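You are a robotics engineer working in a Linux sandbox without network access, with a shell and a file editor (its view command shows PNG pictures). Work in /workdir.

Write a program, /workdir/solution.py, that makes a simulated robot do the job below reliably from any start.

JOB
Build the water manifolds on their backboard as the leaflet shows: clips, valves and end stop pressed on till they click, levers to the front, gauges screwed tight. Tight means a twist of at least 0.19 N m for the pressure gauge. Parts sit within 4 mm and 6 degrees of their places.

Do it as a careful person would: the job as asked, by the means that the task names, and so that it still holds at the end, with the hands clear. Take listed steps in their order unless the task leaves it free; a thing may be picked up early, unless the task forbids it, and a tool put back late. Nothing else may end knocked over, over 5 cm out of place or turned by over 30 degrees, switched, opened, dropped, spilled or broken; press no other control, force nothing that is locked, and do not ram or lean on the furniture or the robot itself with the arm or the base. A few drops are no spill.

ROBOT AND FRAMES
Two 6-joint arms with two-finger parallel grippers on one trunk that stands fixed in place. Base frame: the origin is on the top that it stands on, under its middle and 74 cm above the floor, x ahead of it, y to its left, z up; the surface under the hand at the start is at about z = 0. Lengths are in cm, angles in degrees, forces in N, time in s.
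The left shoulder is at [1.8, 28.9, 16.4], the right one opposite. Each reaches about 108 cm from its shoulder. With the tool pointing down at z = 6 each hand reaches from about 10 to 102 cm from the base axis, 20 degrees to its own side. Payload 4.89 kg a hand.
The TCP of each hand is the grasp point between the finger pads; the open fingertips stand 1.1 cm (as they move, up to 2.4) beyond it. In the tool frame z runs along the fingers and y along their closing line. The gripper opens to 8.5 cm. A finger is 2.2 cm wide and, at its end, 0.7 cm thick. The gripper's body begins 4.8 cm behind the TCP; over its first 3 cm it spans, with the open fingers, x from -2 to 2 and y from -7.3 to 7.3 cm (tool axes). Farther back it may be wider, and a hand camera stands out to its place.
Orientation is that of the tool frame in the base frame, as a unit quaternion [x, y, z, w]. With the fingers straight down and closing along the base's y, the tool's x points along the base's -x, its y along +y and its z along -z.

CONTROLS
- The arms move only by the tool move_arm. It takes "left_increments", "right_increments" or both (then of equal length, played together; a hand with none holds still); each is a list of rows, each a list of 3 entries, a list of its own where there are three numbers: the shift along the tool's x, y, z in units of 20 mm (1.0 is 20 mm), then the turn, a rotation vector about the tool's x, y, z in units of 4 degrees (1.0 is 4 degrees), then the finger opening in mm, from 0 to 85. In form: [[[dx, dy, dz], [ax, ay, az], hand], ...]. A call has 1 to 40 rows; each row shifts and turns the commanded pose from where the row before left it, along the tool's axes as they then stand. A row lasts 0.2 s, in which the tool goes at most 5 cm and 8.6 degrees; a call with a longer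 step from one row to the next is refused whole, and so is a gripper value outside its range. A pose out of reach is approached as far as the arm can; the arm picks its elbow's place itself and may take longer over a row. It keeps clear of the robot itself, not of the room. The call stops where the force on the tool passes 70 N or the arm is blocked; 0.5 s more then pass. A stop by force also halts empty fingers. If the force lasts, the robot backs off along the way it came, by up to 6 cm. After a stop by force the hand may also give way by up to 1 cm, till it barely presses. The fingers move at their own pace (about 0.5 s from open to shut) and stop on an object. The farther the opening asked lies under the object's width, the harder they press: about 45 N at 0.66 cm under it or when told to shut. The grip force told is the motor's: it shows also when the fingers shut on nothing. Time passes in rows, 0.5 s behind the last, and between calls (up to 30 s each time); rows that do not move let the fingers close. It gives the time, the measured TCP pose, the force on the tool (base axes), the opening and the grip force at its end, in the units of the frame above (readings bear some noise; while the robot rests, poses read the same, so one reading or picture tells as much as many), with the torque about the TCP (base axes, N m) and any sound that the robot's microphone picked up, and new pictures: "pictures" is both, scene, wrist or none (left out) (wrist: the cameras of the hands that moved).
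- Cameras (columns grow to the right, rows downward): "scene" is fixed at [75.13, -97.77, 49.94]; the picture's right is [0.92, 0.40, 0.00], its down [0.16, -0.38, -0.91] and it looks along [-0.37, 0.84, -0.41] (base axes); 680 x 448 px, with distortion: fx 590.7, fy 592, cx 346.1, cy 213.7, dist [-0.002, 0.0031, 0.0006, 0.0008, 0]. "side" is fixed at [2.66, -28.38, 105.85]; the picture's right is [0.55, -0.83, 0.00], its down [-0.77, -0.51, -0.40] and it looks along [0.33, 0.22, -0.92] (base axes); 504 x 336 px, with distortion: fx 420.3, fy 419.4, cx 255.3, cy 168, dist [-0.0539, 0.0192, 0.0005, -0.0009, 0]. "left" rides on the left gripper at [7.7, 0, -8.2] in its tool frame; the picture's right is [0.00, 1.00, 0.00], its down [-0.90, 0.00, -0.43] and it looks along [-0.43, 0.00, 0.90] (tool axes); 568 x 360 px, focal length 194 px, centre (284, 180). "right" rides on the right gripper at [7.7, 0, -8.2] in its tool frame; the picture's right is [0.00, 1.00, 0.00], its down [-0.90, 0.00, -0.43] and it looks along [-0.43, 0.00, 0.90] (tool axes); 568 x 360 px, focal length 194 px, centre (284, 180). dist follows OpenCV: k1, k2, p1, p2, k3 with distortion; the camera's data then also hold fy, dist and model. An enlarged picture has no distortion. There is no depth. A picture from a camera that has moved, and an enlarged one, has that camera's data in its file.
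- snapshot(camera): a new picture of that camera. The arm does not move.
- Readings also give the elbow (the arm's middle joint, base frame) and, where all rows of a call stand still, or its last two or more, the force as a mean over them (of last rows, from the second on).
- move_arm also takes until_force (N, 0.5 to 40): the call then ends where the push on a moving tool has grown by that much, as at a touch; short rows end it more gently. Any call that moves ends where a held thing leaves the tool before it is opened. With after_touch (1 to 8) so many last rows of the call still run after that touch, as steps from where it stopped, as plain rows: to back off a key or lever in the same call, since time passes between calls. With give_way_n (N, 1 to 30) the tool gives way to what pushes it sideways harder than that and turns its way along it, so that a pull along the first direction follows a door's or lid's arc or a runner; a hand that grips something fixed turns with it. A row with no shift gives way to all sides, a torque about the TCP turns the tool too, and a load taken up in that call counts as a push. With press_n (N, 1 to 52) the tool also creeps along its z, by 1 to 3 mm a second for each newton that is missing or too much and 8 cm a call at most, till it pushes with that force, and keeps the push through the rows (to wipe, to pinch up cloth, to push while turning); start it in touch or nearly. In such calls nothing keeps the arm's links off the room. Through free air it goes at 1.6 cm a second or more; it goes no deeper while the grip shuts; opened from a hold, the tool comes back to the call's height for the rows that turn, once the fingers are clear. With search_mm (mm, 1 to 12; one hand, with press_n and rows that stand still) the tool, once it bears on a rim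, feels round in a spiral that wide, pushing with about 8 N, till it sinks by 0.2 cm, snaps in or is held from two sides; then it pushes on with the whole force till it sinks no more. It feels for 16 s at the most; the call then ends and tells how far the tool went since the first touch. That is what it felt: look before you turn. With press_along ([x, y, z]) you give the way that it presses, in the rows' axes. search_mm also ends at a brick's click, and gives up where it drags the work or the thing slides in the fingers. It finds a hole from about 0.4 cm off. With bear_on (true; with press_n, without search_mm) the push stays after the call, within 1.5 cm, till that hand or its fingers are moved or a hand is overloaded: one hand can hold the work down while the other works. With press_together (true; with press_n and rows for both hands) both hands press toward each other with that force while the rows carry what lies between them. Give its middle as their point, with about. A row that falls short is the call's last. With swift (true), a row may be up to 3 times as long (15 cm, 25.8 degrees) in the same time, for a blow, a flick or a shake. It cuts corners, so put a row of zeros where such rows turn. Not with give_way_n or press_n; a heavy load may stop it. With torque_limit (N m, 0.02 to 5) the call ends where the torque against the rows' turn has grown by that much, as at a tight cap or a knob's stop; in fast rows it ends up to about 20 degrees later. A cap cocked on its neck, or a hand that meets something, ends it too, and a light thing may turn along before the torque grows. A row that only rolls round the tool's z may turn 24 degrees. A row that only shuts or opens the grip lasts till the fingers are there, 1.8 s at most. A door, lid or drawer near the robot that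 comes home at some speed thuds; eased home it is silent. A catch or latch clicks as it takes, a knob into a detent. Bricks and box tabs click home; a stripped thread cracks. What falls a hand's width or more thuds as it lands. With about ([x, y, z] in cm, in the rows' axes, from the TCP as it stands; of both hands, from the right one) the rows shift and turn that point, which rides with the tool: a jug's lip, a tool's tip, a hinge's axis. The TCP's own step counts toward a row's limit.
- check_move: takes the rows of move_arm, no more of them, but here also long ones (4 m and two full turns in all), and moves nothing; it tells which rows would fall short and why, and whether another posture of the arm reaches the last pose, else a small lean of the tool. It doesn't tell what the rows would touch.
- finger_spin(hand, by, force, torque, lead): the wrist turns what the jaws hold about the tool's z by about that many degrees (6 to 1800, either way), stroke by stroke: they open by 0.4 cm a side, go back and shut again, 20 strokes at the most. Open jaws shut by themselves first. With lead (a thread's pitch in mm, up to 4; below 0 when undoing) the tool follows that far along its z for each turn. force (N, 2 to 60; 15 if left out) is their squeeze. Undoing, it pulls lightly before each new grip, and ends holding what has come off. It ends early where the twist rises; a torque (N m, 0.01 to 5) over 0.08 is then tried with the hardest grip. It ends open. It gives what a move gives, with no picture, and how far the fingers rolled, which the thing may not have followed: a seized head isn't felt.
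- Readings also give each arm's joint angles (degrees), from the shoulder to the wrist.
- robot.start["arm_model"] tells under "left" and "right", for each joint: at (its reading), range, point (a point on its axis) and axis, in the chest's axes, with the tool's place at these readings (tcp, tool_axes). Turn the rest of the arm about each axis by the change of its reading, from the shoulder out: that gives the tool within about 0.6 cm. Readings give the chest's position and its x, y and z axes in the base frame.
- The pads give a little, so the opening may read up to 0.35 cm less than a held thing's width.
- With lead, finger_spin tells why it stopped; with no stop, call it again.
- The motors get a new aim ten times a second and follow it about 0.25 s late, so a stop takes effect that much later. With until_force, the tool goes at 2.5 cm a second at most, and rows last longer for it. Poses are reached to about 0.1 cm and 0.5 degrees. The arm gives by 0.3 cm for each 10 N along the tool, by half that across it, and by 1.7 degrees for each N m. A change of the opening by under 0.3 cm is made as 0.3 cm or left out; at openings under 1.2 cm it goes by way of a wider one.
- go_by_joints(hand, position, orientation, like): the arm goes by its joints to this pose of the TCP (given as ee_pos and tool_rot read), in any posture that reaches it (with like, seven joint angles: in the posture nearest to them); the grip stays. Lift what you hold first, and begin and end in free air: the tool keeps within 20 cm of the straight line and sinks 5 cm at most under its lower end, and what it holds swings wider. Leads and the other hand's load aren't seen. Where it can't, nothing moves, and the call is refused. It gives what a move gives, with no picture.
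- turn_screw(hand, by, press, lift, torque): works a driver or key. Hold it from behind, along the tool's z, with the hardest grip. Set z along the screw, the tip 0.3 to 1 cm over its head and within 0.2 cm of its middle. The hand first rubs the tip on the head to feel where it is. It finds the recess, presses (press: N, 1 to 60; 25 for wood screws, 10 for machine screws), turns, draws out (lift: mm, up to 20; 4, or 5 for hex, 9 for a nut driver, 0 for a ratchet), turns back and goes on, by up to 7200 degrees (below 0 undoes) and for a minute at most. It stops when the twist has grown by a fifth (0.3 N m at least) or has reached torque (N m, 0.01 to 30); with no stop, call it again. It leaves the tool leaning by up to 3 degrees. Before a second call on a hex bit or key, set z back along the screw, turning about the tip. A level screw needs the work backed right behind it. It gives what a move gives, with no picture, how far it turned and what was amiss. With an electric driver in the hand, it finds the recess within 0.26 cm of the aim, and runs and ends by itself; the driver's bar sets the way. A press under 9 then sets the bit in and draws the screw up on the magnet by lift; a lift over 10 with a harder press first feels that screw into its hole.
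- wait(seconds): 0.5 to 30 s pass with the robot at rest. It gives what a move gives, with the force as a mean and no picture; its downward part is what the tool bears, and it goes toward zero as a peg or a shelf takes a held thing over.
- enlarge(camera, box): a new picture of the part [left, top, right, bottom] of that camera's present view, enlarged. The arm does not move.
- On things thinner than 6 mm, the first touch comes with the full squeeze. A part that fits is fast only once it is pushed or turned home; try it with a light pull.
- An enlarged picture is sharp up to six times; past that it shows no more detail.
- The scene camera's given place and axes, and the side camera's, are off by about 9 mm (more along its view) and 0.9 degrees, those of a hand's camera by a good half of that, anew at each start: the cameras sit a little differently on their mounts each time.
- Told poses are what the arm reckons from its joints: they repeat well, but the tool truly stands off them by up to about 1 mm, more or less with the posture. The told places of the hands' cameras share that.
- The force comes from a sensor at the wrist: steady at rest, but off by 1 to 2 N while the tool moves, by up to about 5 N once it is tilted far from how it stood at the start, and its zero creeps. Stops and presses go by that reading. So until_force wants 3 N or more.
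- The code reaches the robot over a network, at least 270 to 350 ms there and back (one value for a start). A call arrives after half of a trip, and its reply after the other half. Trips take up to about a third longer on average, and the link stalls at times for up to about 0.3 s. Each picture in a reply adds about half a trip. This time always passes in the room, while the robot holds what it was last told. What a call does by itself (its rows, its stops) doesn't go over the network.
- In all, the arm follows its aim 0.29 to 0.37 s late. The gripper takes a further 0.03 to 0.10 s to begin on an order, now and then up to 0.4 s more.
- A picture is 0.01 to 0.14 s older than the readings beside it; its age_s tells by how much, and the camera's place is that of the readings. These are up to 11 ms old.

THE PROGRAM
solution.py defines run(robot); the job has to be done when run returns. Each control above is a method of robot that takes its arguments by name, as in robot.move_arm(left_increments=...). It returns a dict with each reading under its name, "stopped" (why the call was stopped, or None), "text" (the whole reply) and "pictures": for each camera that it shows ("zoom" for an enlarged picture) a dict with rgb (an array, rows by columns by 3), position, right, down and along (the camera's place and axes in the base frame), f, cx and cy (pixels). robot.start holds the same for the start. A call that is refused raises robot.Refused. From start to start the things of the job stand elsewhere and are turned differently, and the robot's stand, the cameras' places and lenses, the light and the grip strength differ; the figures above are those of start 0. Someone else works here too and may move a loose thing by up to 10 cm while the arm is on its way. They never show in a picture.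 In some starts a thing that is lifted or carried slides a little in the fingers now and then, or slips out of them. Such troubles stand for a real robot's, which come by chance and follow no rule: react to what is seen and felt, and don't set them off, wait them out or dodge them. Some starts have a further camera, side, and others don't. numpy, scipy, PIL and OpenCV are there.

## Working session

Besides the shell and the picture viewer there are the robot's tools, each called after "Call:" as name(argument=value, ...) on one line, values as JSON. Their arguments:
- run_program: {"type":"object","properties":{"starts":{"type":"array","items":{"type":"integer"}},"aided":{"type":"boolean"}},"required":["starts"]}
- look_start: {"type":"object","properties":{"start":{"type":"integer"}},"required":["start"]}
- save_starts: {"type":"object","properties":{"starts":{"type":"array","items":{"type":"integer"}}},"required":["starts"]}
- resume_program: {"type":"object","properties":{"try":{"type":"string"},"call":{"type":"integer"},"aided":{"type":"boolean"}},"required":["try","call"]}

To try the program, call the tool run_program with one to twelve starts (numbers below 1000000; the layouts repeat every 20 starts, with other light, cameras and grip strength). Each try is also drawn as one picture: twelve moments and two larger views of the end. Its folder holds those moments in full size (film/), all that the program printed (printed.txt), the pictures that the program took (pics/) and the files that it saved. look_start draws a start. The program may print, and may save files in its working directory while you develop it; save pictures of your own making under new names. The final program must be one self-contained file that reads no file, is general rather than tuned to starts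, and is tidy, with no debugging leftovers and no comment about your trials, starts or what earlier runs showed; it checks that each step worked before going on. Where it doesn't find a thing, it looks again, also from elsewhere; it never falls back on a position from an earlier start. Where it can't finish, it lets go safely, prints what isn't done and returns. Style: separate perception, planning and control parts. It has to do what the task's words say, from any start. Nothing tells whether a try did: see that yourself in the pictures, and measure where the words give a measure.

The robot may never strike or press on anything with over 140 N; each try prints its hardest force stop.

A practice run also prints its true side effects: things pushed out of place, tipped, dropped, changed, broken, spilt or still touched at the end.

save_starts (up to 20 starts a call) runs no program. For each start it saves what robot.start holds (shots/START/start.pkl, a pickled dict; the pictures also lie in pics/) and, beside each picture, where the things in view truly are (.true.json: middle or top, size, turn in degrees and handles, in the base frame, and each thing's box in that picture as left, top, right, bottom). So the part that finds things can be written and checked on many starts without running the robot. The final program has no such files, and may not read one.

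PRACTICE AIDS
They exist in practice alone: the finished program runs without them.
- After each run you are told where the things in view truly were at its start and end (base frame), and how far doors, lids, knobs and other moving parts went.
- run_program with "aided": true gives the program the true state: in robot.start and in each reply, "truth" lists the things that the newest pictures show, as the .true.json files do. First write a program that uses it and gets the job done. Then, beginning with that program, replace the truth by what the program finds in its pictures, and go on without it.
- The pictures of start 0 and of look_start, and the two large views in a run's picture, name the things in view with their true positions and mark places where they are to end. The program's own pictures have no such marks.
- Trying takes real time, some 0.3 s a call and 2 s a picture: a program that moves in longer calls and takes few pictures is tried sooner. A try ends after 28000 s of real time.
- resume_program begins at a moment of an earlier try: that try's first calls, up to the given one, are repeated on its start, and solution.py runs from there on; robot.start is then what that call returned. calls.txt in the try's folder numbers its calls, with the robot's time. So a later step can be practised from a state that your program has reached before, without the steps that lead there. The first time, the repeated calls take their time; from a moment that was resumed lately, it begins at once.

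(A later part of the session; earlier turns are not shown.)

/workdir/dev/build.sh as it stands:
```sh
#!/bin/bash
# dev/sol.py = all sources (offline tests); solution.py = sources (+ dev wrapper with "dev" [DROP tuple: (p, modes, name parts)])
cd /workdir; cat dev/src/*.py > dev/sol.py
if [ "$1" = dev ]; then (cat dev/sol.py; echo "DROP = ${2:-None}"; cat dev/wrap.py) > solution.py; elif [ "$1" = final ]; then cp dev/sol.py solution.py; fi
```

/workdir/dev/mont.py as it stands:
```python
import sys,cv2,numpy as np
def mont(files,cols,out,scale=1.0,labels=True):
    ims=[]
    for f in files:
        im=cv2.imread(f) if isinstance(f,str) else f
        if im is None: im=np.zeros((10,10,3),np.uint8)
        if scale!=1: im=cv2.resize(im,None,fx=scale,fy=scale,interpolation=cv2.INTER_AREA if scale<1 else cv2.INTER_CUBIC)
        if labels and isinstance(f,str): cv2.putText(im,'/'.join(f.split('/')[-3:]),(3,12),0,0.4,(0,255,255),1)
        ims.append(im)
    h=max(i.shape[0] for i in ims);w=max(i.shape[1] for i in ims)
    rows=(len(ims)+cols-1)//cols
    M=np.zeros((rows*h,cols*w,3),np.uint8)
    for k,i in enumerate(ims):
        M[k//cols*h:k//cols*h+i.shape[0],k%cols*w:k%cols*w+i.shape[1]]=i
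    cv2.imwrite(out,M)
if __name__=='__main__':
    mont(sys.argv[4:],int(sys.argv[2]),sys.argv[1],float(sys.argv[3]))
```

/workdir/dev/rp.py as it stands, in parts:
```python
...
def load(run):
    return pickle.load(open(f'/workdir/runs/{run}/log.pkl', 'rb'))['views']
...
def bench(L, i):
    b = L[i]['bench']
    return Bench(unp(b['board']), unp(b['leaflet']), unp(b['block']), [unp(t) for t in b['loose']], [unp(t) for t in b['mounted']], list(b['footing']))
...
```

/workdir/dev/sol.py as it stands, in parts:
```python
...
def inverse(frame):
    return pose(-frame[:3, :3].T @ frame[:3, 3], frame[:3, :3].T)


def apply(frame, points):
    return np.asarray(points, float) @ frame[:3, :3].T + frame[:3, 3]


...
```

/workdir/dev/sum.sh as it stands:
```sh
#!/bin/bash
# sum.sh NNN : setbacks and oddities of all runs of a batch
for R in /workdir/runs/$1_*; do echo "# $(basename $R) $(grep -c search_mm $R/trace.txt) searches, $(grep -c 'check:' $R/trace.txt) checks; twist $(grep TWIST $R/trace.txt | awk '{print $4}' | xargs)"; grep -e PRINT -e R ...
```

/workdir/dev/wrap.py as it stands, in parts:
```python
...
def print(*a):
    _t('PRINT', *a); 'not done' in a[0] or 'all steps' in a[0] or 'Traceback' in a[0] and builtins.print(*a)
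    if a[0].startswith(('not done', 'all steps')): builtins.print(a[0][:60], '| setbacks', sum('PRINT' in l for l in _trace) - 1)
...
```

```bash
cd /workdir && grep -B8 -A12 PRINT runs/040_start202/trace.txt | grep -v park | cut -c1-200 | head -60
```

```text
[273 516s]    move_a r {'press_n': 22} p [28.99, 1.42, 9.48] F [-7.8, -3.0, 20.9] M [-0.1, -0.07, -0.04] w 1.28 snap  
[285 535s]  seat v59 [ 0.03 -0.01  0.    0.07] 0.93 [('saddle', [29.0, 1.4, 7.1], 45.0, 0)] ideal [29.03  1.41  7.09]
[285 535s] == attempt red valve on outlet 1
[295 551s]  scan left v61 [53. 34.  6.] 30 loose 8
[295 551s]  inspect red valve c=[53.3  33.47  6.01] yaw=-163.0 lean=0.0 s=0.86 [('ball v', [53.3, 33.5, 6.0], -164.0, 0)]
[302 588s]    move_a l {'until_force': 7} p [53.34, 33.01, 10.35] F [-0.3, -1.6, -0.4] M [0.23, -0.04, 0.01] w 2.94   
[304 590s]  picked v63 left d [ 0.06  0.02 -0.16] s 0.83 w 1.54/1.55 open 3.0 cost 0.2 hdg 107 tilt 0 [('ball v', [53.2, 33.4, 6.0], -164.0, 0)]
[306 592s]    move_a l {} p [53.37, 33.02, 18.28] F [-0.9, -1.7, -1.5] M [0.25, -0.11, -0.01] w 0.0  stopped in row 4 (left hand): the held thing left the tool; the commanded pose is now the  
[306 592s] PRINT red valve on outlet 1: the red valve slipped out of the fingers
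[308 594s] == attempt red valve on outlet 1
[317 608s]  scan left v65 [53. 33.  3.] 37 loose 8
[326 637s]  scan left v67 [53. 33.  6.] 30 loose 8
[326 637s]  inspect red valve c=[53.37 33.46  6.01] yaw=-163.2 lean=0.0 s=0.82 [('ball v', [53.3, 33.5, 6.0], -163.0, 0)]
[333 663s]    move_a l {'until_force': 7} p [53.5, 33.08, 10.45] F [0.6, -1.1, -0.5] M [0.17, 0.08, 0.02] w 2.94   
[335 665s]  picked v69 left d [ 0.06  0.01 -0.16] s 0.83 w 1.54/1.55 open 3.0 cost 0.2 hdg 106 tilt 0 [('ball v', [53.4, 33.5, 6.0], -163.0, 0)]
[340 671s]   slip v70 d [-0.   -0.   -0.05] rot [ 0. -0.  0.] s0 0.83 nominal [47.62 14.7  15.39] [('ball v', [47.6, 14.6, 15.2], -135.0, 0)]
[340 671s]  carried; tool [47.9  14.34 15.2 ]
[341 678s]    move_a l {'until_force': 6} p [47.96, 14.33, 16.31] F [0.4, -1.2, -2.5] M [0.18, 0.1, 0.02] w 1.54  stopped in row 25 (lef 
[342 680s]    move_a l {'press_n': 22} p [48.03, 14.26, 15.52] F [-2.4, -1.0, 20.3] M [0.25, 0.14, 0.01] w 1.54   
[343 683s]    move_a l {'press_n': 32} p [48.07, 14.27, 15.05] F [-6.2, -1.9, 29.4] M [0.14, 0.27, 0.02] w 1.54 snap  
[355 697s]  seat v72 [0.13 0.07 0.   0.69] 0.81 [('ball v', [47.7, 14.6, 10.7], -135.0, 1)] ideal [47.6  14.64 10.7 ]
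--
[486 954s]    move_a l {'press_n': 22} p [42.09, 20.36, 15.13] F [-2.5, -0.1, 14.5] M [0.12, 0.33, 0.01] w 1.54 snap  
[498 968s]  seat v98 [0.1  0.04 0.   0.46] 0.8 [('ball v', [41.7, 20.7, 10.8], -135.0, 1)] ideal [41.66 20.72 10.7 ]
[498 968s] == attempt blue valve on outlet 2
[507 979s]  scan left v100 [59. 35.  6.] 30 loose 4
[507 979s]  inspect blue valve c=[59.06 35.15  6.01] yaw=-163.2 lean=0.0 s=0.81 [('ball v', [59.1, 35.1, 6.0], -164.0, 0)]
[514 996s]    move_a l {'until_force': 7} p [59.22, 34.69, 10.47] F [0.3, -0.9, -0.7] M [0.14, 0.05, 0.03] w 2.91   
[516 998s]  picked v102 left d [ 0.13  0.02 -0.2 ] s 0.83 w 1.54/1.55 open 3.0 cost 0.1 hdg 107 tilt 0 [('ball v', [59.0, 35.1, 6.0], -164.0, 0)]
[518 1000s]    move_a l {} p [59.17, 34.67, 19.48] F [-0.5, -1.2, -1.0] M [0.19, -0.07, -0.02] w 0.0  stopped in row 4 (left hand): the held thing left the tool; the commanded pose is now the  
[518 1000s] PRINT blue valve on outlet 2: the blue valve slipped out of the fingers
[519 1002s] == attempt blue valve on outlet 2
[528 1011s]  scan left v104 [59. 35.  3.] 37 loose 4
[537 1025s]  scan left v106 [59. 35.  6.] 30 loose 4
[537 1025s]  inspect blue valve c=[59.19 35.22  6.01] yaw=-166.6 lean=0.0 s=0.84 [('ball v', [59.2, 35.2, 6.0], -166.0, 0)]
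[544 1038s]    move_a l {'until_force': 7} p [59.3, 34.78, 10.31] F [-0.4, -0.8, 0.0] M [0.12, -0.07, 0.01] w 2.94   
[546 1040s]  picked v108 left d [ 0.07  0.01 -0.15] s 0.82 w 1.54/1.55 open 3.0 cost 0.1 hdg 104 tilt 0 [('ball v', [59.2, 35.2, 6.0], -166.0, 0)]
[551 1049s]   slip v109 d [-0.   -0.   -0.35] rot [-0. -0. -0.] s0 0.82 nominal [38.02 17.24 15.37] [('ball v', [38.1, 17.1, 14.9], -135.0, 1)]
[551 1049s]  carried; tool [38.45 16.86 15.36]
[552 1055s]    move_a l {'until_force': 6} p [38.44, 16.88, 16.57] F [1.0, -0.4, -3.0] M [0.2, -0.02, 0.01] w 1.54  stopped in row 23 (lef 
[553 1058s]    move_a l {'press_n': 22} p [38.53, 16.83, 15.81] F [-2.1, -0.6, 20.8] M [0.2, 0.15, 0.01] w 1.54   
[554 1060s]    move_a l {'press_n': 32} p [38.57, 16.77, 15.23] F [-2.2, -0.6, 28.1] M [0.14, 0.17, 0.01] w 1.54 snap  
[566 1074s]  seat v111 [0.11 0.03 0.   0.01] 0.81 [('ball v', [38.1, 17.1, 10.7], -135.0, 1)] ideal [38.13 17.18 10.7 ]
--
[975 1950s]  seat v172 [0.08 0.02 0.   0.21] 0.8 [('ball v', [38.2, 17.2, 10.7], -135.0, 0)] ideal [38.13 17.18 10.7 ]
[983 1958s] REVIEW v174 []
[991 1966s]  seat v176 [0.05 0.01 0.   0.43] 0.83 [('ball v', [34.6, 13.7, 10.7], -135.0, 0)] ideal [34.6  13.64 10.7 ]
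[996 1977s]    move_a l {'until_force': 6} p [34.92, 13.26, 17.33] F [1.1, -1.7, 0.9] M [0.23, 0.09, 0.01] w 0.0  stopped in row 26 (lef 
[997 1980s]    move_a l {'press_n': 30} p [35.02, 13.2, 17.32] F [-4.6, 1.1, 29.1] M [0.32, 0.31, 0.02] w 0.0   
[998 1982s]    move_a l {'press_n': 51} p [35.05, 13.17, 17.31] F [-7.1, 2.5, 51.6] M [0.41, 0.46, 0.01] w 0.0   
[1009 1994s]  seat v178 [ 0.05 -0.01  0.    0.03] 0.82 [('ball v', [34.6, 13.7, 10.7], -135.0, 0)] ideal [34.6  13.64 10.7 ]
[1017 2002s] REVIEW v180 []
[1017 2002s] PRINT all steps done and checked
```

```bash
cd /workdir && cp -r dev/src bak/src_040 && dev/build.sh dev
```

```text
(no output)
```

Call:
run_program(starts=[210,211,212,213,214,215,216,217,218,219])

```text
start 210: the program ran to its end; ended at 1203 s after 575 calls; force stops 0; side effects: none; picture: runs/041_start210/film.png
truly, at the start (base frame, cm): hot manifold middle [28.6, 14.6, 2.8], turned -92.0 degrees; cold manifold middle [16.4, -1.1, 2.8], turned -109.0 degrees; saddle clip middle [39.4, -16.6, 1.1], turned -100.0 degrees; saddle clip middle [48.0, -26.4, 1.1], turned -97.0 degrees; ball valve middle [39.3, 40.5, 6.0], turned -75.0 degrees; ball valve middle [46.6, 36.2, 6.0], turned -75.0 degrees; ball valve middle [50.9, 43.5, 6.0], turned -75.0 degrees; ball valve middle [40.8, 34.7, 6.0], turned -75.0 degrees; ball valve middle [52.4, 37.7, 6.0], turned -75.0 degrees; end stop middle [45.5, 42.1, 3.3], turned -75.0 degrees; pressure gauge middle [22.0, -31.9, 2.1], turned -100.0 degrees; pressure gauge middle [29.3, -33.9, 2.1], turned -143.0 degrees; manifold leaflet middle [63.0, 7.2, 13.3], turned -89.0 degrees; valve block middle [46.3, 39.2, 1.4], turned -75.0 degrees
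truly, at the end (base frame, cm): hot manifold middle [43.8, 6.1, 5.7], turned -90.0 degrees; cold manifold middle [35.3, 6.1, 5.7], turned -90.0 degrees; saddle clip middle [39.5, 18.5, 7.1], turned -90.0 degrees; saddle clip middle [39.5, -8.5, 7.1], turned -90.0 degrees; ball valve middle [34.8, 8.9, 10.7], turned -90.0 degrees; ball valve middle [34.8, 13.9, 10.7], turned -91.0 degrees; ball valve middle [34.8, 3.9, 10.7], turned -90.0 degrees; ball valve middle [43.3, 13.9, 10.7], turned -91.0 degrees; ball valve middle [43.3, 8.9, 10.7], turned -91.0 degrees; end stop middle [43.7, 3.9, 8.0], turned 171.0 degrees; pressure gauge middle [35.2, -3.4, 8.6], turned -61.0 degrees; pressure gauge middle [43.7, -3.4, 8.6], turned -68.0 degrees; manifold leaflet middle [63.0, 7.2, 13.3], turned -89.0 degrees; valve block middle [46.3, 39.2, 1.4], turned -75.0 degrees
all steps done and checked | setbacks 0
cpu 94s views 110

start 211: the program ran to its end; ended at 1210 s after 581 calls; force stops 0; side effects: none; picture: runs/041_start211/film.png
truly, at the start (base frame, cm): hot manifold middle [25.7, 2.5, 2.8], turned -95.0 degrees; cold manifold middle [15.0, 7.4, 2.8], turned -86.0 degrees; saddle clip middle [44.3, -18.7, 1.1], turned -92.0 degrees; saddle clip middle [45.8, -25.2, 1.1], turned -81.0 degrees; ball valve middle [25.0, 38.5, 6.0], turned -61.0 degrees; ball valve middle [33.1, 36.1, 6.0], turned -61.0 degrees; ball valve middle [35.5, 44.3, 6.0], turned -61.0 degrees; ball valve middle [27.8, 33.2, 6.0], turned -61.0 degrees; ball valve middle [38.4, 39.0, 6.0], turned -61.0 degrees; end stop middle [30.6, 41.6, 3.3], turned -61.0 degrees; pressure gauge middle [24.1, -37.4, 2.1], turned -57.0 degrees; pressure gauge middle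 [49.0, -33.8, 2.1], turned -115.0 degrees; manifold leaflet middle [62.2, 9.3, 13.3], turned -92.0 degrees; valve block middle [32.0, 38.9, 1.4], turned -61.0 degrees
truly, at the end (base frame, cm): hot manifold middle [43.8, 6.1, 5.7], turned -90.0 degrees; cold manifold middle [35.2, 6.2, 5.7], turned -90.0 degrees; saddle clip middle [39.5, 18.5, 7.1], turned -90.0 degrees; saddle clip middle [39.5, -8.5, 7.1], turned -90.0 degrees; ball valve middle [34.8, 9.0, 10.7], turned -90.0 degrees; ball valve middle [34.8, 14.0, 10.7], turned -90.0 degrees; ball valve middle [34.8, 4.0, 10.7], turned -90.0 degrees; ball valve middle [43.3, 13.9, 10.7], turned -90.0 degrees; ball valve middle [43.3, 8.9, 10.7], turned -90.0 degrees; end stop middle [43.7, 3.9, 8.0], turned 175.0 degrees; pressure gauge middle [35.2, -3.3, 8.6], turned -15.0 degrees; pressure gauge middle [43.7, -3.4, 8.6], turned -59.0 degrees; manifold leaflet middle [62.2, 9.3, 13.3], turned -92.0 degrees; valve block middle [32.1, 38.9, 1.4], turned -61.0 degrees
all steps done and checked | setbacks 0
cpu 99s views 110

start 212: the program ran to its end; ended at 1460 s after 687 calls; force stops 0; side effects: none; picture: runs/041_start212/film.png
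truly, at the start (base frame, cm): hot manifold middle [25.9, 4.3, 2.8], turned -90.0 degrees; cold manifold middle [15.1, 3.7, 2.8], turned -78.0 degrees; saddle clip middle [37.2, -18.5, 1.1], turned -68.0 degrees; saddle clip middle [41.4, -28.4, 1.1], turned -105.0 degrees; ball valve middle [27.4, 42.6, 6.0], turned -106.0 degrees; ball valve middle [31.5, 35.2, 6.0], turned -106.0 degrees; ball valve middle [39.0, 39.3, 6.0], turned -106.0 degrees; ball valve middle [25.8, 36.9, 6.0], turned -106.0 degrees; ball valve middle [42.2, 29.3, 1.1], turned -43.0 degrees; end stop middle [33.6, 40.8, 3.3], turned -106.0 degrees; pressure gauge middle [25.4, -28.2, 2.1], turned -104.0 degrees; pressure gauge middle [54.0, -30.9, 2.1], turned -107.0 degrees; manifold leaflet middle [62.4, 1.6, 13.3], turned -89.0 degrees; valve block middle [32.8, 37.9, 1.4], turned -106.0 degrees
truly, at the end (base frame, cm): hot manifold middle [43.7, 6.2, 5.7], turned -90.0 degrees; cold manifold middle [35.2, 6.2, 5.7], turned -90.0 degrees; saddle clip middle [39.5, 18.5, 7.1], turned -90.0 degrees; saddle clip middle [39.5, -8.5, 7.1], turned -90.0 degrees; ball valve middle [34.7, 4.0, 10.8], turned -90.0 degrees; ball valve middle [34.8, 14.0, 10.7], turned -90.0 degrees; ball valve middle [34.8, 9.0, 10.7], turned -90.0 degrees; ball valve middle [43.3, 14.0, 10.7], turned -90.0 degrees; ball valve middle [43.3, 9.0, 10.7], turned -90.0 degrees; end stop middle [43.7, 4.0, 8.0], turned 161.0 degrees; pressure gauge middle [35.2, -3.3, 8.6], turned -35.0 degrees; pressure gauge middle [43.7, -3.3, 8.6], turned -57.0 degrees; manifold leaflet middle [62.4, 1.6, 13.3], turned -89.0 degrees
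all steps done and checked | setbacks 0
cpu 216s views 133

start 213: the program ran to its end; ended at 1210 s after 567 calls; force stops 0; side effects: none; picture: runs/041_start213/film.png
truly, at the start (base frame, cm): hot manifold middle [26.3, -18.3, 2.8], turned -41.0 degrees; cold manifold middle [21.0, -23.4, 2.8], turned -41.0 degrees; saddle clip middle [49.0, -36.4, 1.1], turned -60.0 degrees; saddle clip middle [61.8, -33.7, 1.1], turned -49.0 degrees; ball valve middle [11.9, 12.1, 6.0], turned -27.0 degrees; ball valve middle [20.0, 14.8, 6.0], turned -27.0 degrees; ball valve middle [17.3, 22.9, 6.0], turned -27.0 degrees; ball valve middle [17.3, 9.4, 6.0], turned -27.0 degrees; ball valve middle [22.6, 20.2, 6.0], turned -27.0 degrees; end stop middle [14.8, 17.9, 3.3], turned -27.0 degrees; pressure gauge middle [56.7, -48.4, 2.1], turned -10.0 degrees; pressure gauge middle [68.0, -36.2, 2.1], turned -79.0 degrees; manifold leaflet middle [55.0, 3.7, 13.3], turned -43.0 degrees
truly, at the end (base frame, cm): hot manifold middle [40.7, -7.1, 5.7], turned -45.0 degrees; cold manifold middle [34.6, -13.1, 5.7], turned -45.0 degrees; saddle clip middle [29.0, -1.4, 7.1], turned -45.0 degrees; saddle clip middle [48.1, -20.5, 7.1], turned -45.0 degrees; ball valve middle [32.3, -11.4, 10.7], turned -45.0 degrees; ball valve middle [28.8, -7.8, 10.7], turned -46.0 degrees; ball valve middle [35.9, -15.0, 10.7], turned -45.0 degrees; ball valve middle [34.8, -1.8, 10.7], turned -45.0 degrees; ball valve middle [38.4, -5.4, 10.7], turned -45.0 degrees; end stop middle [42.2, -8.6, 8.0], turned -2.0 degrees; pressure gauge middle [41.3, -19.8, 8.6], turned 37.0 degrees; pressure gauge middle [47.3, -13.8, 8.6], turned -49.0 degrees; manifold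 leaflet middle [55.0, 3.7, 13.3], turned -43.0 degrees; valve block middle [17.5, 16.6, 1.4], turned -27.0 degrees
all steps done and checked | setbacks 0
cpu 107s views 110

start 214: the program ran to its end; ended at 1369 s after 609 calls; force stops 0; side effects: none; picture: runs/041_start214/film.png
truly, at the start (base frame, cm): hot manifold middle [30.6, -18.2, 2.8], turned -44.0 degrees; cold manifold middle [18.5, -26.3, 2.8], turned -46.0 degrees; saddle clip middle [44.2, -36.8, 1.1], turned -57.0 degrees; saddle clip middle [61.2, -29.7, 1.1], turned -34.0 degrees; ball valve middle [6.0, 9.7, 6.0], turned -45.0 degrees; ball valve middle [14.5, 9.7, 6.0], turned -45.0 degrees; ball valve middle [14.6, 18.2, 6.0], turned -45.0 degrees; ball valve middle [12.3, 3.6, 3.0], turned -44.0 degrees; ball valve middle [18.8, 13.9, 6.0], turned -45.0 degrees; end stop middle [10.6, 14.3, 3.3], turned -45.0 degrees; pressure gauge middle [60.1, -44.3, 2.1], turned 160.0 degrees; pressure gauge middle [71.8, -37.6, 2.1], turned -56.0 degrees; manifold leaflet middle [54.8, 0.0, 13.3], turned -43.0 degrees; valve block middle [12.7, 12.1, 1.4], turned -45.0 degrees
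truly, at the end (base frame, cm): hot manifold middle [40.8, -7.2, 5.7], turned -45.0 degrees; cold manifold middle [34.7, -13.1, 5.7], turned -45.0 degrees; saddle clip middle [29.0, -1.4, 7.1], turned -45.0 degrees; saddle clip middle [48.1, -20.5, 7.1], turned -45.0 degrees; ball valve middle [32.4, -11.5, 10.7], turned -45.0 degrees; ball valve middle [28.9, -7.9, 10.7], turned -45.0 degrees; ball valve middle [36.0, -15.0, 10.7], turned -45.0 degrees; ball valve middle [38.5, -5.5, 10.7], turned -45.0 degrees; ball valve middle [35.0, -2.0, 10.7], turned -45.0 degrees; end stop middle [42.3, -8.8, 8.0], turned 18.0 degrees; pressure gauge middle [47.5, -13.9, 8.6], turned -148.0 degrees; pressure gauge middle [41.4, -19.9, 8.6], turned -47.0 degrees; manifold leaflet middle [54.8, 0.0, 13.3], turned -43.0 degrees; valve block middle [12.7, 12.1, 1.4], turned -45.0 degrees
all steps done and checked | setbacks 0
cpu 143s views 115

start 215: the program ran to its end; ended at 1397 s after 616 calls; force stops 0; side effects: none; picture: runs/041_start215/film.png
truly, at the start (base frame, cm): hot manifold middle [27.1, 2.0, 2.8], turned -92.0 degrees; cold manifold middle [15.0, 6.3, 2.8], turned 102.0 degrees; saddle clip middle [36.4, -19.8, 1.1], turned -90.0 degrees; saddle clip middle [33.3, -24.0, 1.1], turned -91.0 degrees; ball valve middle [38.1, 39.5, 6.0], turned -69.0 degrees; ball valve middle [45.9, 36.0, 6.0], turned -69.0 degrees; ball valve middle [49.3, 43.8, 6.0], turned -69.0 degrees; ball valve middle [40.3, 33.9, 6.0], turned -69.0 degrees; ball valve middle [51.5, 38.1, 6.0], turned -69.0 degrees; end stop middle [44.1, 41.8, 3.3], turned -69.0 degrees; pressure gauge middle [23.9, -29.8, 2.1], turned -106.0 degrees; pressure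 gauge middle [41.0, -35.8, 2.1], turned -118.0 degrees; manifold leaflet middle [60.1, -6.6, 13.3], turned -96.0 degrees; valve block middle [45.2, 39.0, 1.4], turned -69.0 degrees
truly, at the end (base frame, cm): hot manifold middle [43.7, 6.2, 5.7], turned -90.0 degrees; cold manifold middle [35.3, 6.4, 5.7], turned -90.0 degrees; saddle clip middle [39.5, 18.5, 7.1], turned -90.0 degrees; saddle clip middle [39.5, -8.5, 7.1], turned -90.0 degrees; ball valve middle [34.8, 9.2, 10.7], turned -90.0 degrees; ball valve middle [34.8, 14.2, 10.7], turned -90.0 degrees; ball valve middle [34.8, 4.2, 10.7], turned -90.0 degrees; ball valve middle [43.2, 14.0, 10.7], turned -90.0 degrees; ball valve middle [43.3, 9.0, 10.7], turned -90.0 degrees; end stop middle [43.7, 4.0, 8.0], turned -123.0 degrees; pressure gauge middle [35.2, -3.1, 8.6], turned -66.0 degrees; pressure gauge middle [43.7, -3.3, 8.6], turned -74.0 degrees; manifold leaflet middle [60.1, -6.6, 13.3], turned -96.0 degrees; valve block middle [45.2, 39.0, 1.4], turned -69.0 degrees
all steps done and checked | setbacks 2
cpu 151s views 117

start 216: the program ran to its end; ended at 1241 s after 595 calls; force stops 0; side effects: none; picture: runs/041_start216/film.png
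truly, at the start (base frame, cm): hot manifold middle [29.9, -18.6, 2.8], turned -49.0 degrees; cold manifold middle [12.6, -19.7, 2.8], turned -23.0 degrees; saddle clip middle [50.7, -30.3, 1.1], turned 135.0 degrees; saddle clip middle [61.5, -29.3, 1.1], turned -68.0 degrees; ball valve middle [8.6, 10.0, 6.0], turned -51.0 degrees; ball valve middle [17.0, 9.2, 6.0], turned -51.0 degrees; ball valve middle [17.9, 17.6, 6.0], turned -51.0 degrees; ball valve middle [12.4, 5.4, 6.0], turned -51.0 degrees; ball valve middle [21.7, 13.0, 6.0], turned -51.0 degrees; end stop middle [13.6, 14.1, 3.3], turned -51.0 degrees; pressure gauge middle [55.0, -48.2, 2.1], turned -65.0 degrees; pressure gauge middle [69.7, -20.7, 2.1], turned -53.0 degrees; manifold leaflet middle [53.1, 4.3, 13.3], turned -39.0 degrees; valve block middle [15.5, 11.8, 1.4], turned -51.0 degrees
truly, at the end (base frame, cm): hot manifold middle [37.1, -3.6, 5.7], turned -45.0 degrees; cold manifold middle [31.1, -9.6, 5.7], turned -45.0 degrees; saddle clip middle [25.5, 2.1, 7.1], turned 135.0 degrees; saddle clip middle [44.5, -17.0, 7.1], turned -45.0 degrees; ball valve middle [28.7, -7.9, 10.8], turned -45.0 degrees; ball valve middle [25.2, -4.4, 10.7], turned -45.0 degrees; ball valve middle [32.3, -11.4, 10.7], turned -45.0 degrees; ball valve middle [34.8, -1.9, 10.7], turned -45.0 degrees; ball valve middle [31.3, 1.6, 10.7], turned -45.0 degrees; end stop middle [38.7, -5.1, 8.0], turned -92.0 degrees; pressure gauge middle [37.8, -16.3, 8.6], turned -26.0 degrees; pressure gauge middle [43.9, -10.3, 8.6], turned -31.0 degrees; manifold leaflet middle [53.1, 4.3, 13.3], turned -39.0 degrees; valve block middle [15.5, 11.8, 1.4], turned -51.0 degrees
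all steps done and checked | setbacks 1
cpu 113s views 116

start 217: the program ran to its end; ended at 1379 s after 629 calls; force stops 0; side effects: none; picture: runs/041_start217/film.png
truly, at the start (base frame, cm): hot manifold middle [26.7, 6.4, 2.8], turned -93.0 degrees; cold manifold middle [16.5, 8.4, 2.8], turned -86.0 degrees; saddle clip middle [27.6, -19.2, 1.1], turned -107.0 degrees; saddle clip middle [37.7, -28.8, 1.1], turned -106.0 degrees; ball valve middle [40.5, 37.4, 6.0], turned -55.0 degrees; ball valve middle [48.9, 35.9, 6.0], turned -55.0 degrees; ball valve middle [51.0, 41.5, 3.0], turned 112.0 degrees; ball valve middle [43.4, 29.9, 3.0], turned -110.0 degrees; ball valve middle [53.8, 39.3, 6.0], turned -55.0 degrees; end stop middle [45.8, 41.1, 3.3], turned -55.0 degrees; pressure gauge middle [24.1, -34.9, 2.1], turned -110.0 degrees; pressure gauge middle [47.2, -37.4, 2.1], turned -110.0 degrees; manifold leaflet middle [60.2, -2.6, 13.3], turned -98.0 degrees; valve block middle [47.5, 38.6, 1.4], turned -55.0 degrees
truly, at the end (base frame, cm): hot manifold middle [43.7, 6.1, 5.7], turned -90.0 degrees; cold manifold middle [35.3, 6.3, 5.7], turned -90.0 degrees; saddle clip middle [39.5, 18.5, 7.1], turned -90.0 degrees; saddle clip middle [39.5, -8.5, 7.1], turned -90.0 degrees; ball valve middle [34.8, 14.1, 10.7], turned -91.0 degrees; ball valve middle [34.8, 9.1, 10.7], turned -90.0 degrees; ball valve middle [34.8, 4.1, 10.7], turned -90.0 degrees; ball valve middle [43.3, 8.9, 10.7], turned -90.0 degrees; ball valve middle [43.3, 13.9, 10.7], turned -90.0 degrees; end stop middle [43.7, 3.9, 8.0], turned -118.0 degrees; pressure gauge middle [35.3, -3.2, 8.6], turned -61.0 degrees; pressure gauge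 middle [43.7, -3.4, 8.6], turned -56.0 degrees; manifold leaflet middle [60.2, -2.6, 13.3], turned -98.0 degrees; valve block middle [47.5, 38.6, 1.4], turned -55.0 degrees
all steps done and checked | setbacks 1
cpu 154s views 120

start 218: the program ran to its end; ended at 1320 s after 602 calls; force stops 0; side effects: none; picture: runs/041_start218/film.png
truly, at the start (base frame, cm): hot manifold middle [24.4, -14.6, 2.8], turned -53.0 degrees; cold manifold middle [26.0, -30.3, 2.8], turned -44.0 degrees; saddle clip middle [54.7, -30.0, 1.1], turned -48.0 degrees; saddle clip middle [55.9, -36.2, 1.1], turned -54.0 degrees; ball valve middle [5.8, 8.4, 6.0], turned -34.0 degrees; ball valve middle [14.1, 9.9, 6.0], turned -34.0 degrees; ball valve middle [12.5, 18.3, 6.0], turned -34.0 degrees; ball valve middle [10.7, 5.0, 6.0], turned -34.0 degrees; ball valve middle [17.5, 14.9, 6.0], turned -34.0 degrees; end stop middle [9.4, 13.7, 3.3], turned -34.0 degrees; pressure gauge middle [62.0, -42.2, 2.1], turned -34.0 degrees; pressure gauge middle [72.8, -34.1, 2.1], turned -83.0 degrees; manifold leaflet middle [61.6, -5.0, 13.3], turned -53.0 degrees
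truly, at the end (base frame, cm): hot manifold middle [40.6, -7.0, 5.7], turned -45.0 degrees; cold manifold middle [34.8, -13.2, 5.7], turned -45.0 degrees; saddle clip middle [29.0, -1.4, 7.1], turned -45.0 degrees; saddle clip middle [48.1, -20.5, 7.1], turned -45.0 degrees; ball valve middle [32.5, -11.5, 10.7], turned -45.0 degrees; ball valve middle [28.9, -8.0, 10.7], turned -46.0 degrees; ball valve middle [36.0, -15.1, 10.7], turned -45.0 degrees; ball valve middle [38.3, -5.3, 10.7], turned -45.0 degrees; ball valve middle [34.8, -1.8, 10.7], turned -45.0 degrees; end stop middle [42.1, -8.5, 8.0], turned 5.0 degrees; pressure gauge middle [47.3, -13.7, 8.6], turned -7.0 degrees; pressure gauge middle [41.4, -19.9, 8.6], turned -46.0 degrees; manifold leaflet middle [61.6, -5.0, 13.3], turned -53.0 degrees; valve block middle [11.9, 12.0, 1.4], turned -34.0 degrees
all steps done and checked | setbacks 1
cpu 116s views 113

start 219: the program ran to its end; ended at 1414 s after 618 calls; force stops 0; side effects: none; picture: runs/041_start219/film.png
truly, at the start (base frame, cm): hot manifold middle [21.6, -12.1, 2.8], turned -52.0 degrees; cold manifold middle [18.6, -24.0, 2.8], turned -48.0 degrees; saddle clip middle [56.1, -26.0, 1.1], turned -36.0 degrees; saddle clip middle [59.6, -34.2, 1.1], turned -54.0 degrees; ball valve middle [12.2, 10.7, 6.0], turned -26.0 degrees; ball valve middle [20.3, 13.4, 6.0], turned -26.0 degrees; ball valve middle [17.5, 21.5, 6.0], turned -26.0 degrees; ball valve middle [19.8, 5.9, 3.0], turned -21.0 degrees; ball valve middle [22.9, 18.8, 6.0], turned -26.0 degrees; end stop middle [15.1, 16.5, 3.3], turned -26.0 degrees; pressure gauge middle [49.0, -45.6, 2.1], turned -76.0 degrees; pressure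 gauge middle [73.0, -30.5, 2.1], turned -63.0 degrees; manifold leaflet middle [55.4, 3.6, 13.3], turned -45.0 degrees; valve block middle [17.8, 15.2, 1.4], turned -26.0 degrees
truly, at the end (base frame, cm): hot manifold middle [40.7, -7.1, 5.7], turned -45.0 degrees; cold manifold middle [34.8, -13.2, 5.7], turned -45.0 degrees; saddle clip middle [29.0, -1.4, 7.1], turned -45.0 degrees; saddle clip middle [48.1, -20.5, 7.1], turned -45.0 degrees; ball valve middle [32.5, -11.6, 10.7], turned -45.0 degrees; ball valve middle [29.0, -8.0, 10.7], turned -45.0 degrees; ball valve middle [36.0, -15.1, 10.7], turned -45.0 degrees; ball valve middle [38.4, -5.4, 10.7], turned -45.0 degrees; ball valve middle [34.9, -1.9, 10.7], turned -45.0 degrees; end stop middle [42.2, -8.6, 8.0], turned 23.0 degrees; pressure gauge middle [41.5, -20.0, 8.6], turned -25.0 degrees; pressure gauge middle [47.4, -13.8, 8.6], turned -32.0 degrees; manifold leaflet middle [55.4, 3.6, 13.3], turned -45.0 degrees; valve block middle [17.8, 15.2, 1.4], turned -26.0 degrees
all steps done and checked | setbacks 0
cpu 161s views 117
```

```bash
cd /workdir; W=160 dev/sum.sh 041; grep -c -e " pop" -e "70 N" runs/041*/trace.txt | xargs; sed -n '/attempt cold manifold/,/attempt left clip/p' runs/041_start215/trace.txt | grep -v park | cut -c1-190; for r in runs/04[01]*; do grep -h " seat v" $r/trace.txt | head -2 | awk '{print $5,$6}' | xargs; done
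```

```text
# 041_start210 0 searches, 0 checks; twist 
# 041_start211 0 searches, 2 checks; twist 
# 041_start212 0 searches, 0 checks; twist 
# 041_start213 0 searches, 4 checks; twist 
# 041_start214 0 searches, 0 checks; twist 
# 041_start215 0 searches, 0 checks; twist 
[195 385s] PRINT left clip: the fingers didn't shut on the clip
[206 399s] PRINT left clip: the clip isn't where it was
[256 522s] REVIEW v51 ['right clip', 'red valve on outlet 1', 'red valve on outlet 2', 'end stop on outlet 3', 'blue valve on outlet 1', 'blue valve on outlet 2
# 041_start216 1 searches, 0 checks; twist 
[383 664s] PRINT blue valve on outlet 1: the blue valve slipped out of the fingers
# 041_start217 0 searches, 0 checks; twist 
[489 901s] PRINT blue valve on outlet 3: the blue valve has swung in the fingers
# 041_start218 2 searches, 2 checks; twist 
[153 293s] PRINT cold manifold: the fingers met something on the way to the cold manifold
# 041_start219 1 searches, 2 checks; twist 
runs/041_start210/trace.txt:0 runs/041_start211/trace.txt:0 runs/041_start212/trace.txt:0 runs/041_start213/trace.txt:0 runs/041_start214/trace.txt:0 runs/041_start215/trace.txt:0 runs/041_start216/trace.txt:0 runs/041_start217/trace.txt:0 runs/041_start218/trace.txt:0 runs/041_start219/trace.txt:0
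[140 278s] == attempt cold manifold
[148 288s]  scan left v32 [14.  8.  2.] 47 loose 11
[148 288s]  inspect cold manifold c=[15.01  6.44  2.75] yaw=101.5 lean=0.0 s=0.80 []
[155 312s]    move_a l {'until_force': 7} p [15.07, 6.12, 3.47] F [-0.9, 0.2, 0.2] M [-0.02, -0.1, 0.02] w 4.2   
[157 314s]  picked v34 left d [-0.05  0.04 -0.  ] s 0.87 w 2.80/2.80 open 4.2 cost 0.3 hdg 102 tilt 0 []
[162 326s]   slip v35 d [-0.   -0.   -0.43] rot [ 0.  0. -0.] s0 0.87 nominal [35.16  6.25 10.17] []
[162 326s]  carried; tool [35.24  6.52  6.8 ]
[163 332s]    move_a l {'until_force': 8} p [35.24, 6.53, 6.77] F [1.2, 0.0, -4.9] M [-0.18, -0.17, -0.33] w 2.8  stopped in row 19 (lef 
[174 349s]  seat v37 [0.02 0.06 0.   0.18] 0.67 [] ideal [35.24  6.19  5.65]
[174 349s] == attempt left clip
[0.06 0.05 [0.09 0.01
[0.02 0.03 [0.08 0.
[0.11 0.05 [0.13 0.06
[0.04 0.02 [0.02 0.06
[0.02 0.07 [0.06 0.05
[0.07 0.02 [0.05 0.04
[0.02 0.04 [0.09 0.04
[0.05 0.02 [ 0.03
[0.08 0.09 [0.02 0.06
[0.04 0.01 [0.08 0.04
[0.04 0.1 [0.02 0.09
[0.03 0.12 [0.06 0.01
[0.01 0.08 [ 0.07
```

View /workdir/runs/041_start215/film.png

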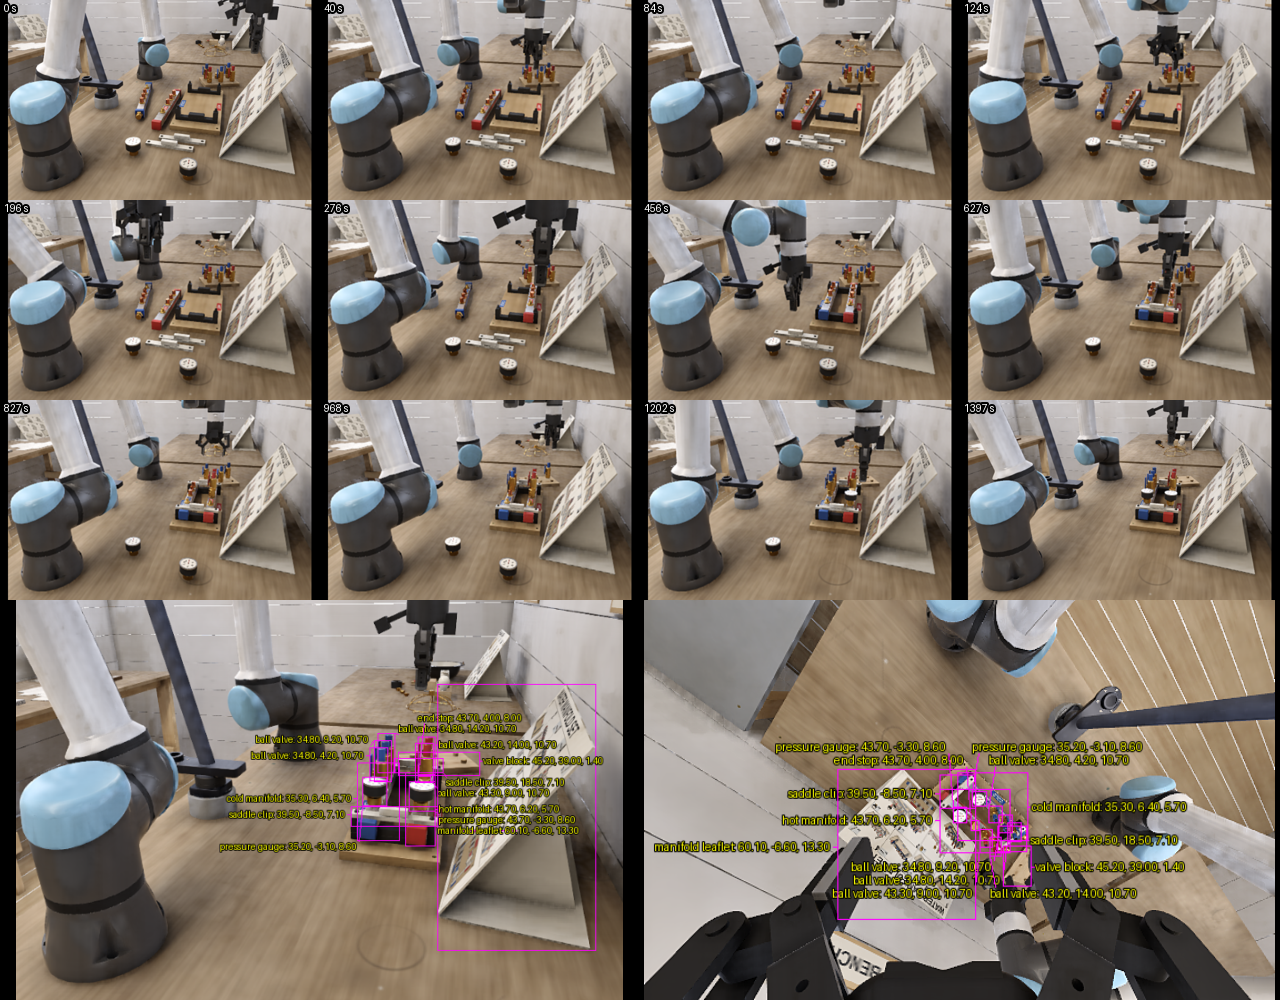

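```bash
cd /workdir/dev && grep " seat v" ../runs/041_start215/trace.txt | cut -c1-100; grep -B10 -A14 "swung" ../runs/041_start217/trace.txt | grep -v park | cut -c1-170;  grep -B6 -A9 "met some" ../runs/041_start218/trace.txt | grep -v park | cut -c1-170; cat > t20.py <<'EOF'
from rp import *
import glob
for r in sorted(glob.glob('/workdir/runs/03[34]_*')+glob.glob('/workdir/runs/040_*')):
    L=load(r.split('/')[-1]); out=[]
    for nm in ('hot manifold','cold manifold'):
        s=[]
        for d in L:
            for t in d['truth']:
                if t['name']==nm and abs(t['centre'][2]-5.7)<.15 and d['bench']['board']:
                    B=bench([d],0).board
                    x=round(apply(inverse(B.pose),np.array(t['centre']))[0]+1.15,1)
                    if not s or s[-1]!=x: s.append(x)
        out.append(' '.join('%.1f'%x for x in s))
    print(r[-12:],' | '.join(out))
EOF
python t20.py
```

```text
[140 278s]  seat v30 [0.08 0.09 0.   0.25] 0.7 [] ideal [43.74  6.2   5.65]
[174 349s]  seat v37 [0.02 0.06 0.   0.18] 0.67 [] ideal [35.24  6.19  5.65]
[245 502s]  seat v49 [0.04 0.05 0.   0.15] 0.94 [] ideal [39.48 18.55  7.1 ]
[297 596s]  seat v58 [0.01 0.02 0.   0.26] 0.85 [] ideal [39.51 -8.45  7.1 ]
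[334 658s]  seat v65 [0.08 0.04 0.   0.1 ] 0.82 [] ideal [43.29 14.   10.71]
[372 727s]  seat v72 [0.04 0.   0.   0.36] 0.81 [] ideal [43.29  9.   10.71]
[411 803s]  seat v79 [0.05 0.05 0.   0.  ] 0.79 [] ideal [43.75  4.    8.  ]
[449 879s]  seat v86 [0.08 0.1  0.   0.09] 0.72 [] ideal [34.79 14.06 10.71]
[486 946s]  seat v93 [0.03 0.05 0.   0.09] 0.75 [] ideal [34.79  9.06 10.71]
[523 1014s]  seat v100 [0.06 0.09 0.   0.16] 0.75 [] ideal [34.8   4.06 10.71]
[566 1200s]  seat v107 [0.07 0.17 0.   0.  ] 0.82 [] ideal [43.75 -3.3   8.61]
[608 1388s]  seat v114 [0.19 0.21 0.   0.  ] 0.81 [] ideal [35.25 -3.24  8.61]
[453 828s]  carried; tool [35.22  9.   15.46]
[454 835s]    move_a l {'until_force': 6} p [35.28, 8.98, 16.42] F [0.1, 0.3, -5.6] M [-0.08, -0.04, 0.02] w 1.52  stopped in row 24 (lef 
[455 838s]    move_a l {'press_n': 22} p [35.37, 8.97, 15.48] F [-0.5, 1.8, 15.0] M [0.06, 0.15, 0.01] w 1.52 snap  
[467 852s]  seat v91 [0.09 0.05 0.   0.97] 0.76 [] ideal [34.76  8.99 10.71]
[467 852s] == attempt blue valve on outlet 3
[475 862s]  scan left v93 [51. 42.  3.] 30 loose 3
[475 862s]  inspect blue valve c=[50.88 41.6   2.95] yaw=113.7 lean=90.1 s=0.78 []
[482 887s]    move_a l {'until_force': 7} p [55.33, 43.14, 5.17] F [-0.1, 0.0, 0.2] M [0.0, -0.04, 0.02] w 2.55   
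[484 889s]  picked v95 left d [ 0.27  0.   -0.08] s 0.79 w 1.56/1.57 open 2.6 cost 1.7 hdg -156 tilt 15 []
[489 901s]   slip v96 d [-0.73 -1.24  0.52] rot [-16.2   9.8   0.5] s0 0.79 nominal [19.41 13.1   8.5 ] []
[489 901s] PRINT blue valve on outlet 3: the blue valve has swung in the fingers
[494 920s]  put_down blue valve c=[ 35.48 -26.99   4.21] yaw=107.2 lean=0.0 s=1.00 tilt 56
[496 924s]    move_a l {'until_force': 4} p [33.92, -25.68, 9.55] F [0.5, 1.1, 2.9] M [0.15, 0.24, -0.15] w 1.52  stopped in row 12 (lef 
[499 929s] == attempt blue valve on outlet 3
[511 948s]  scan right v98 [ 36. -27.   4.] 30 loose 3
[511 948s]  inspect blue valve c=[ 35.81 -27.44   4.49] yaw=123.5 lean=0.4 s=0.66 []
[517 966s]    move_a r {'until_force': 7} p [35.4, -27.63, 8.8] F [0.0, -0.9, 1.1] M [0.16, 0.02, 0.02] w 3.0   
[519 968s]  picked v100 right d [-0.04  0.    0.16] s 0.80 w 1.52/1.55 open 3.0 cost 0.6 hdg 33 tilt 0 []
[524 980s]   slip v101 d [-0.    0.   -0.01] rot [ 0.  0. -0.] s0 0.80 nominal [34.83  4.01 15.  ] []
[524 980s]  carried; tool [35.28  4.   15.02]
[525 986s]    move_a r {'until_force': 6} p [35.3, 4.02, 16.58] F [0.0, -1.1, -0.5] M [0.19, -0.03, 0.0] w 1.52  stopped in row 23 (rig 
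[526 989s]    move_a r {'press_n': 22} p [35.31, 4.07, 15.8] F [-1.7, -2.9, 19.8] M [-0.05, 0.06, 0.01] w 1.52   
[527 991s]    move_a r {'press_n': 32} p [35.45, 4.06, 15.56] F [0.2, -3.8, 29.2] M [-0.18, 0.03, 0.02] w 1.52   
[528 994s]    move_a r {'press_n': 41} p [35.38, 4.02, 14.54] F [-5.1, -6.4, 37.0] M [-0.22, 0.07, 0.01] w 1.52 snap  
[125 250s]    move_a r {'until_force': 8} p [40.44, -7.01, 6.4] F [-0.3, 0.5, -4.6] M [0.0, -0.08, 0.06] w 2.81  stopped in row 21 (rig 
[136 265s]  seat v30 [0.03 0.12 0.   0.13] 0.67 [] ideal [40.67 -7.23  5.65]
[136 265s] == attempt cold manifold
[145 275s]  scan right v32 [ 26. -30.   3.] 47 loose 11
[145 275s]  inspect cold manifold c=[ 25.95 -30.36   2.75] yaw=-43.7 lean=0.0 s=0.69 []
[152 291s]    move_a r {'until_force': 7} p [25.76, -30.13, 4.9] F [-0.7, 0.6, 0.5] M [-0.08, -0.11, 0.04] w 4.23   
[153 293s] PRINT cold manifold: the fingers met something on the way to the cold manifold
[154 294s] == attempt cold manifold
[155 294s]    check: right (row 4: the arm would meet the robot's body; short by 0.4 cm and 0.0 d
[156 294s]    check: right (row 8: the arm would meet the robot's body; short by 0.4 cm and 0.0 d
[170 322s]  scan left v35 [ 26. -30.   3.] 47 loose 11
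[170 322s]  inspect cold manifold c=[ 25.94 -30.43   2.75] yaw=-43.6 lean=0.0 s=0.69 []
[177 338s]    move_a l {'until_force': 7} p [25.76, -30.1, 3.43] F [0.2, -0.2, 0.7] M [0.04, 0.02, 0.01] w 4.21   
[179 340s]  picked v37 left d [-0.11  0.03  0.03] s 0.81 w 2.81/2.80 open 4.2 cost 3.0 hdg 136 tilt 0 []
[184 347s]   slip v38 d [0. 0. 0.] rot [-0. -0. -0.] s0 0.81 nominal [ 34.73 -13.26  10.16] []
/033_start41 -0.0 -0.1 -0.2 | -0.0 -0.1
/033_start42 -0.1 -0.2 | -0.1 -0.2 -0.0
/033_start46 -0.1 -0.0 | -0.0
/033_start47 -0.1 | 0.0 -0.1
/033_start49 -0.1 -0.2 -0.1 | -0.1 -0.2 0.1
/033_start50 -0.1 -0.2 0.1 | 0.0 0.1
/034_start48 -0.1 -0.0 0.1 | 0.1 0.2 0.1
/034_start53 -0.1 0.0 0.2 | -0.1 0.0
/034_start55 -0.1 -0.3 0.0 | -0.1 0.1
/034_start56 -0.1 | -0.1 -0.2
/034_start57 -0.1 0.1 | -0.1 -0.2
/034_start58 -0.1 -0.0 | -0.1 -0.0
040_start202 -0.0 | -0.0 -0.1 -0.2
040_start203 -0.1 | -0.1 0.0
040_start207 0.0 0.1 | 0.1 0.2
```

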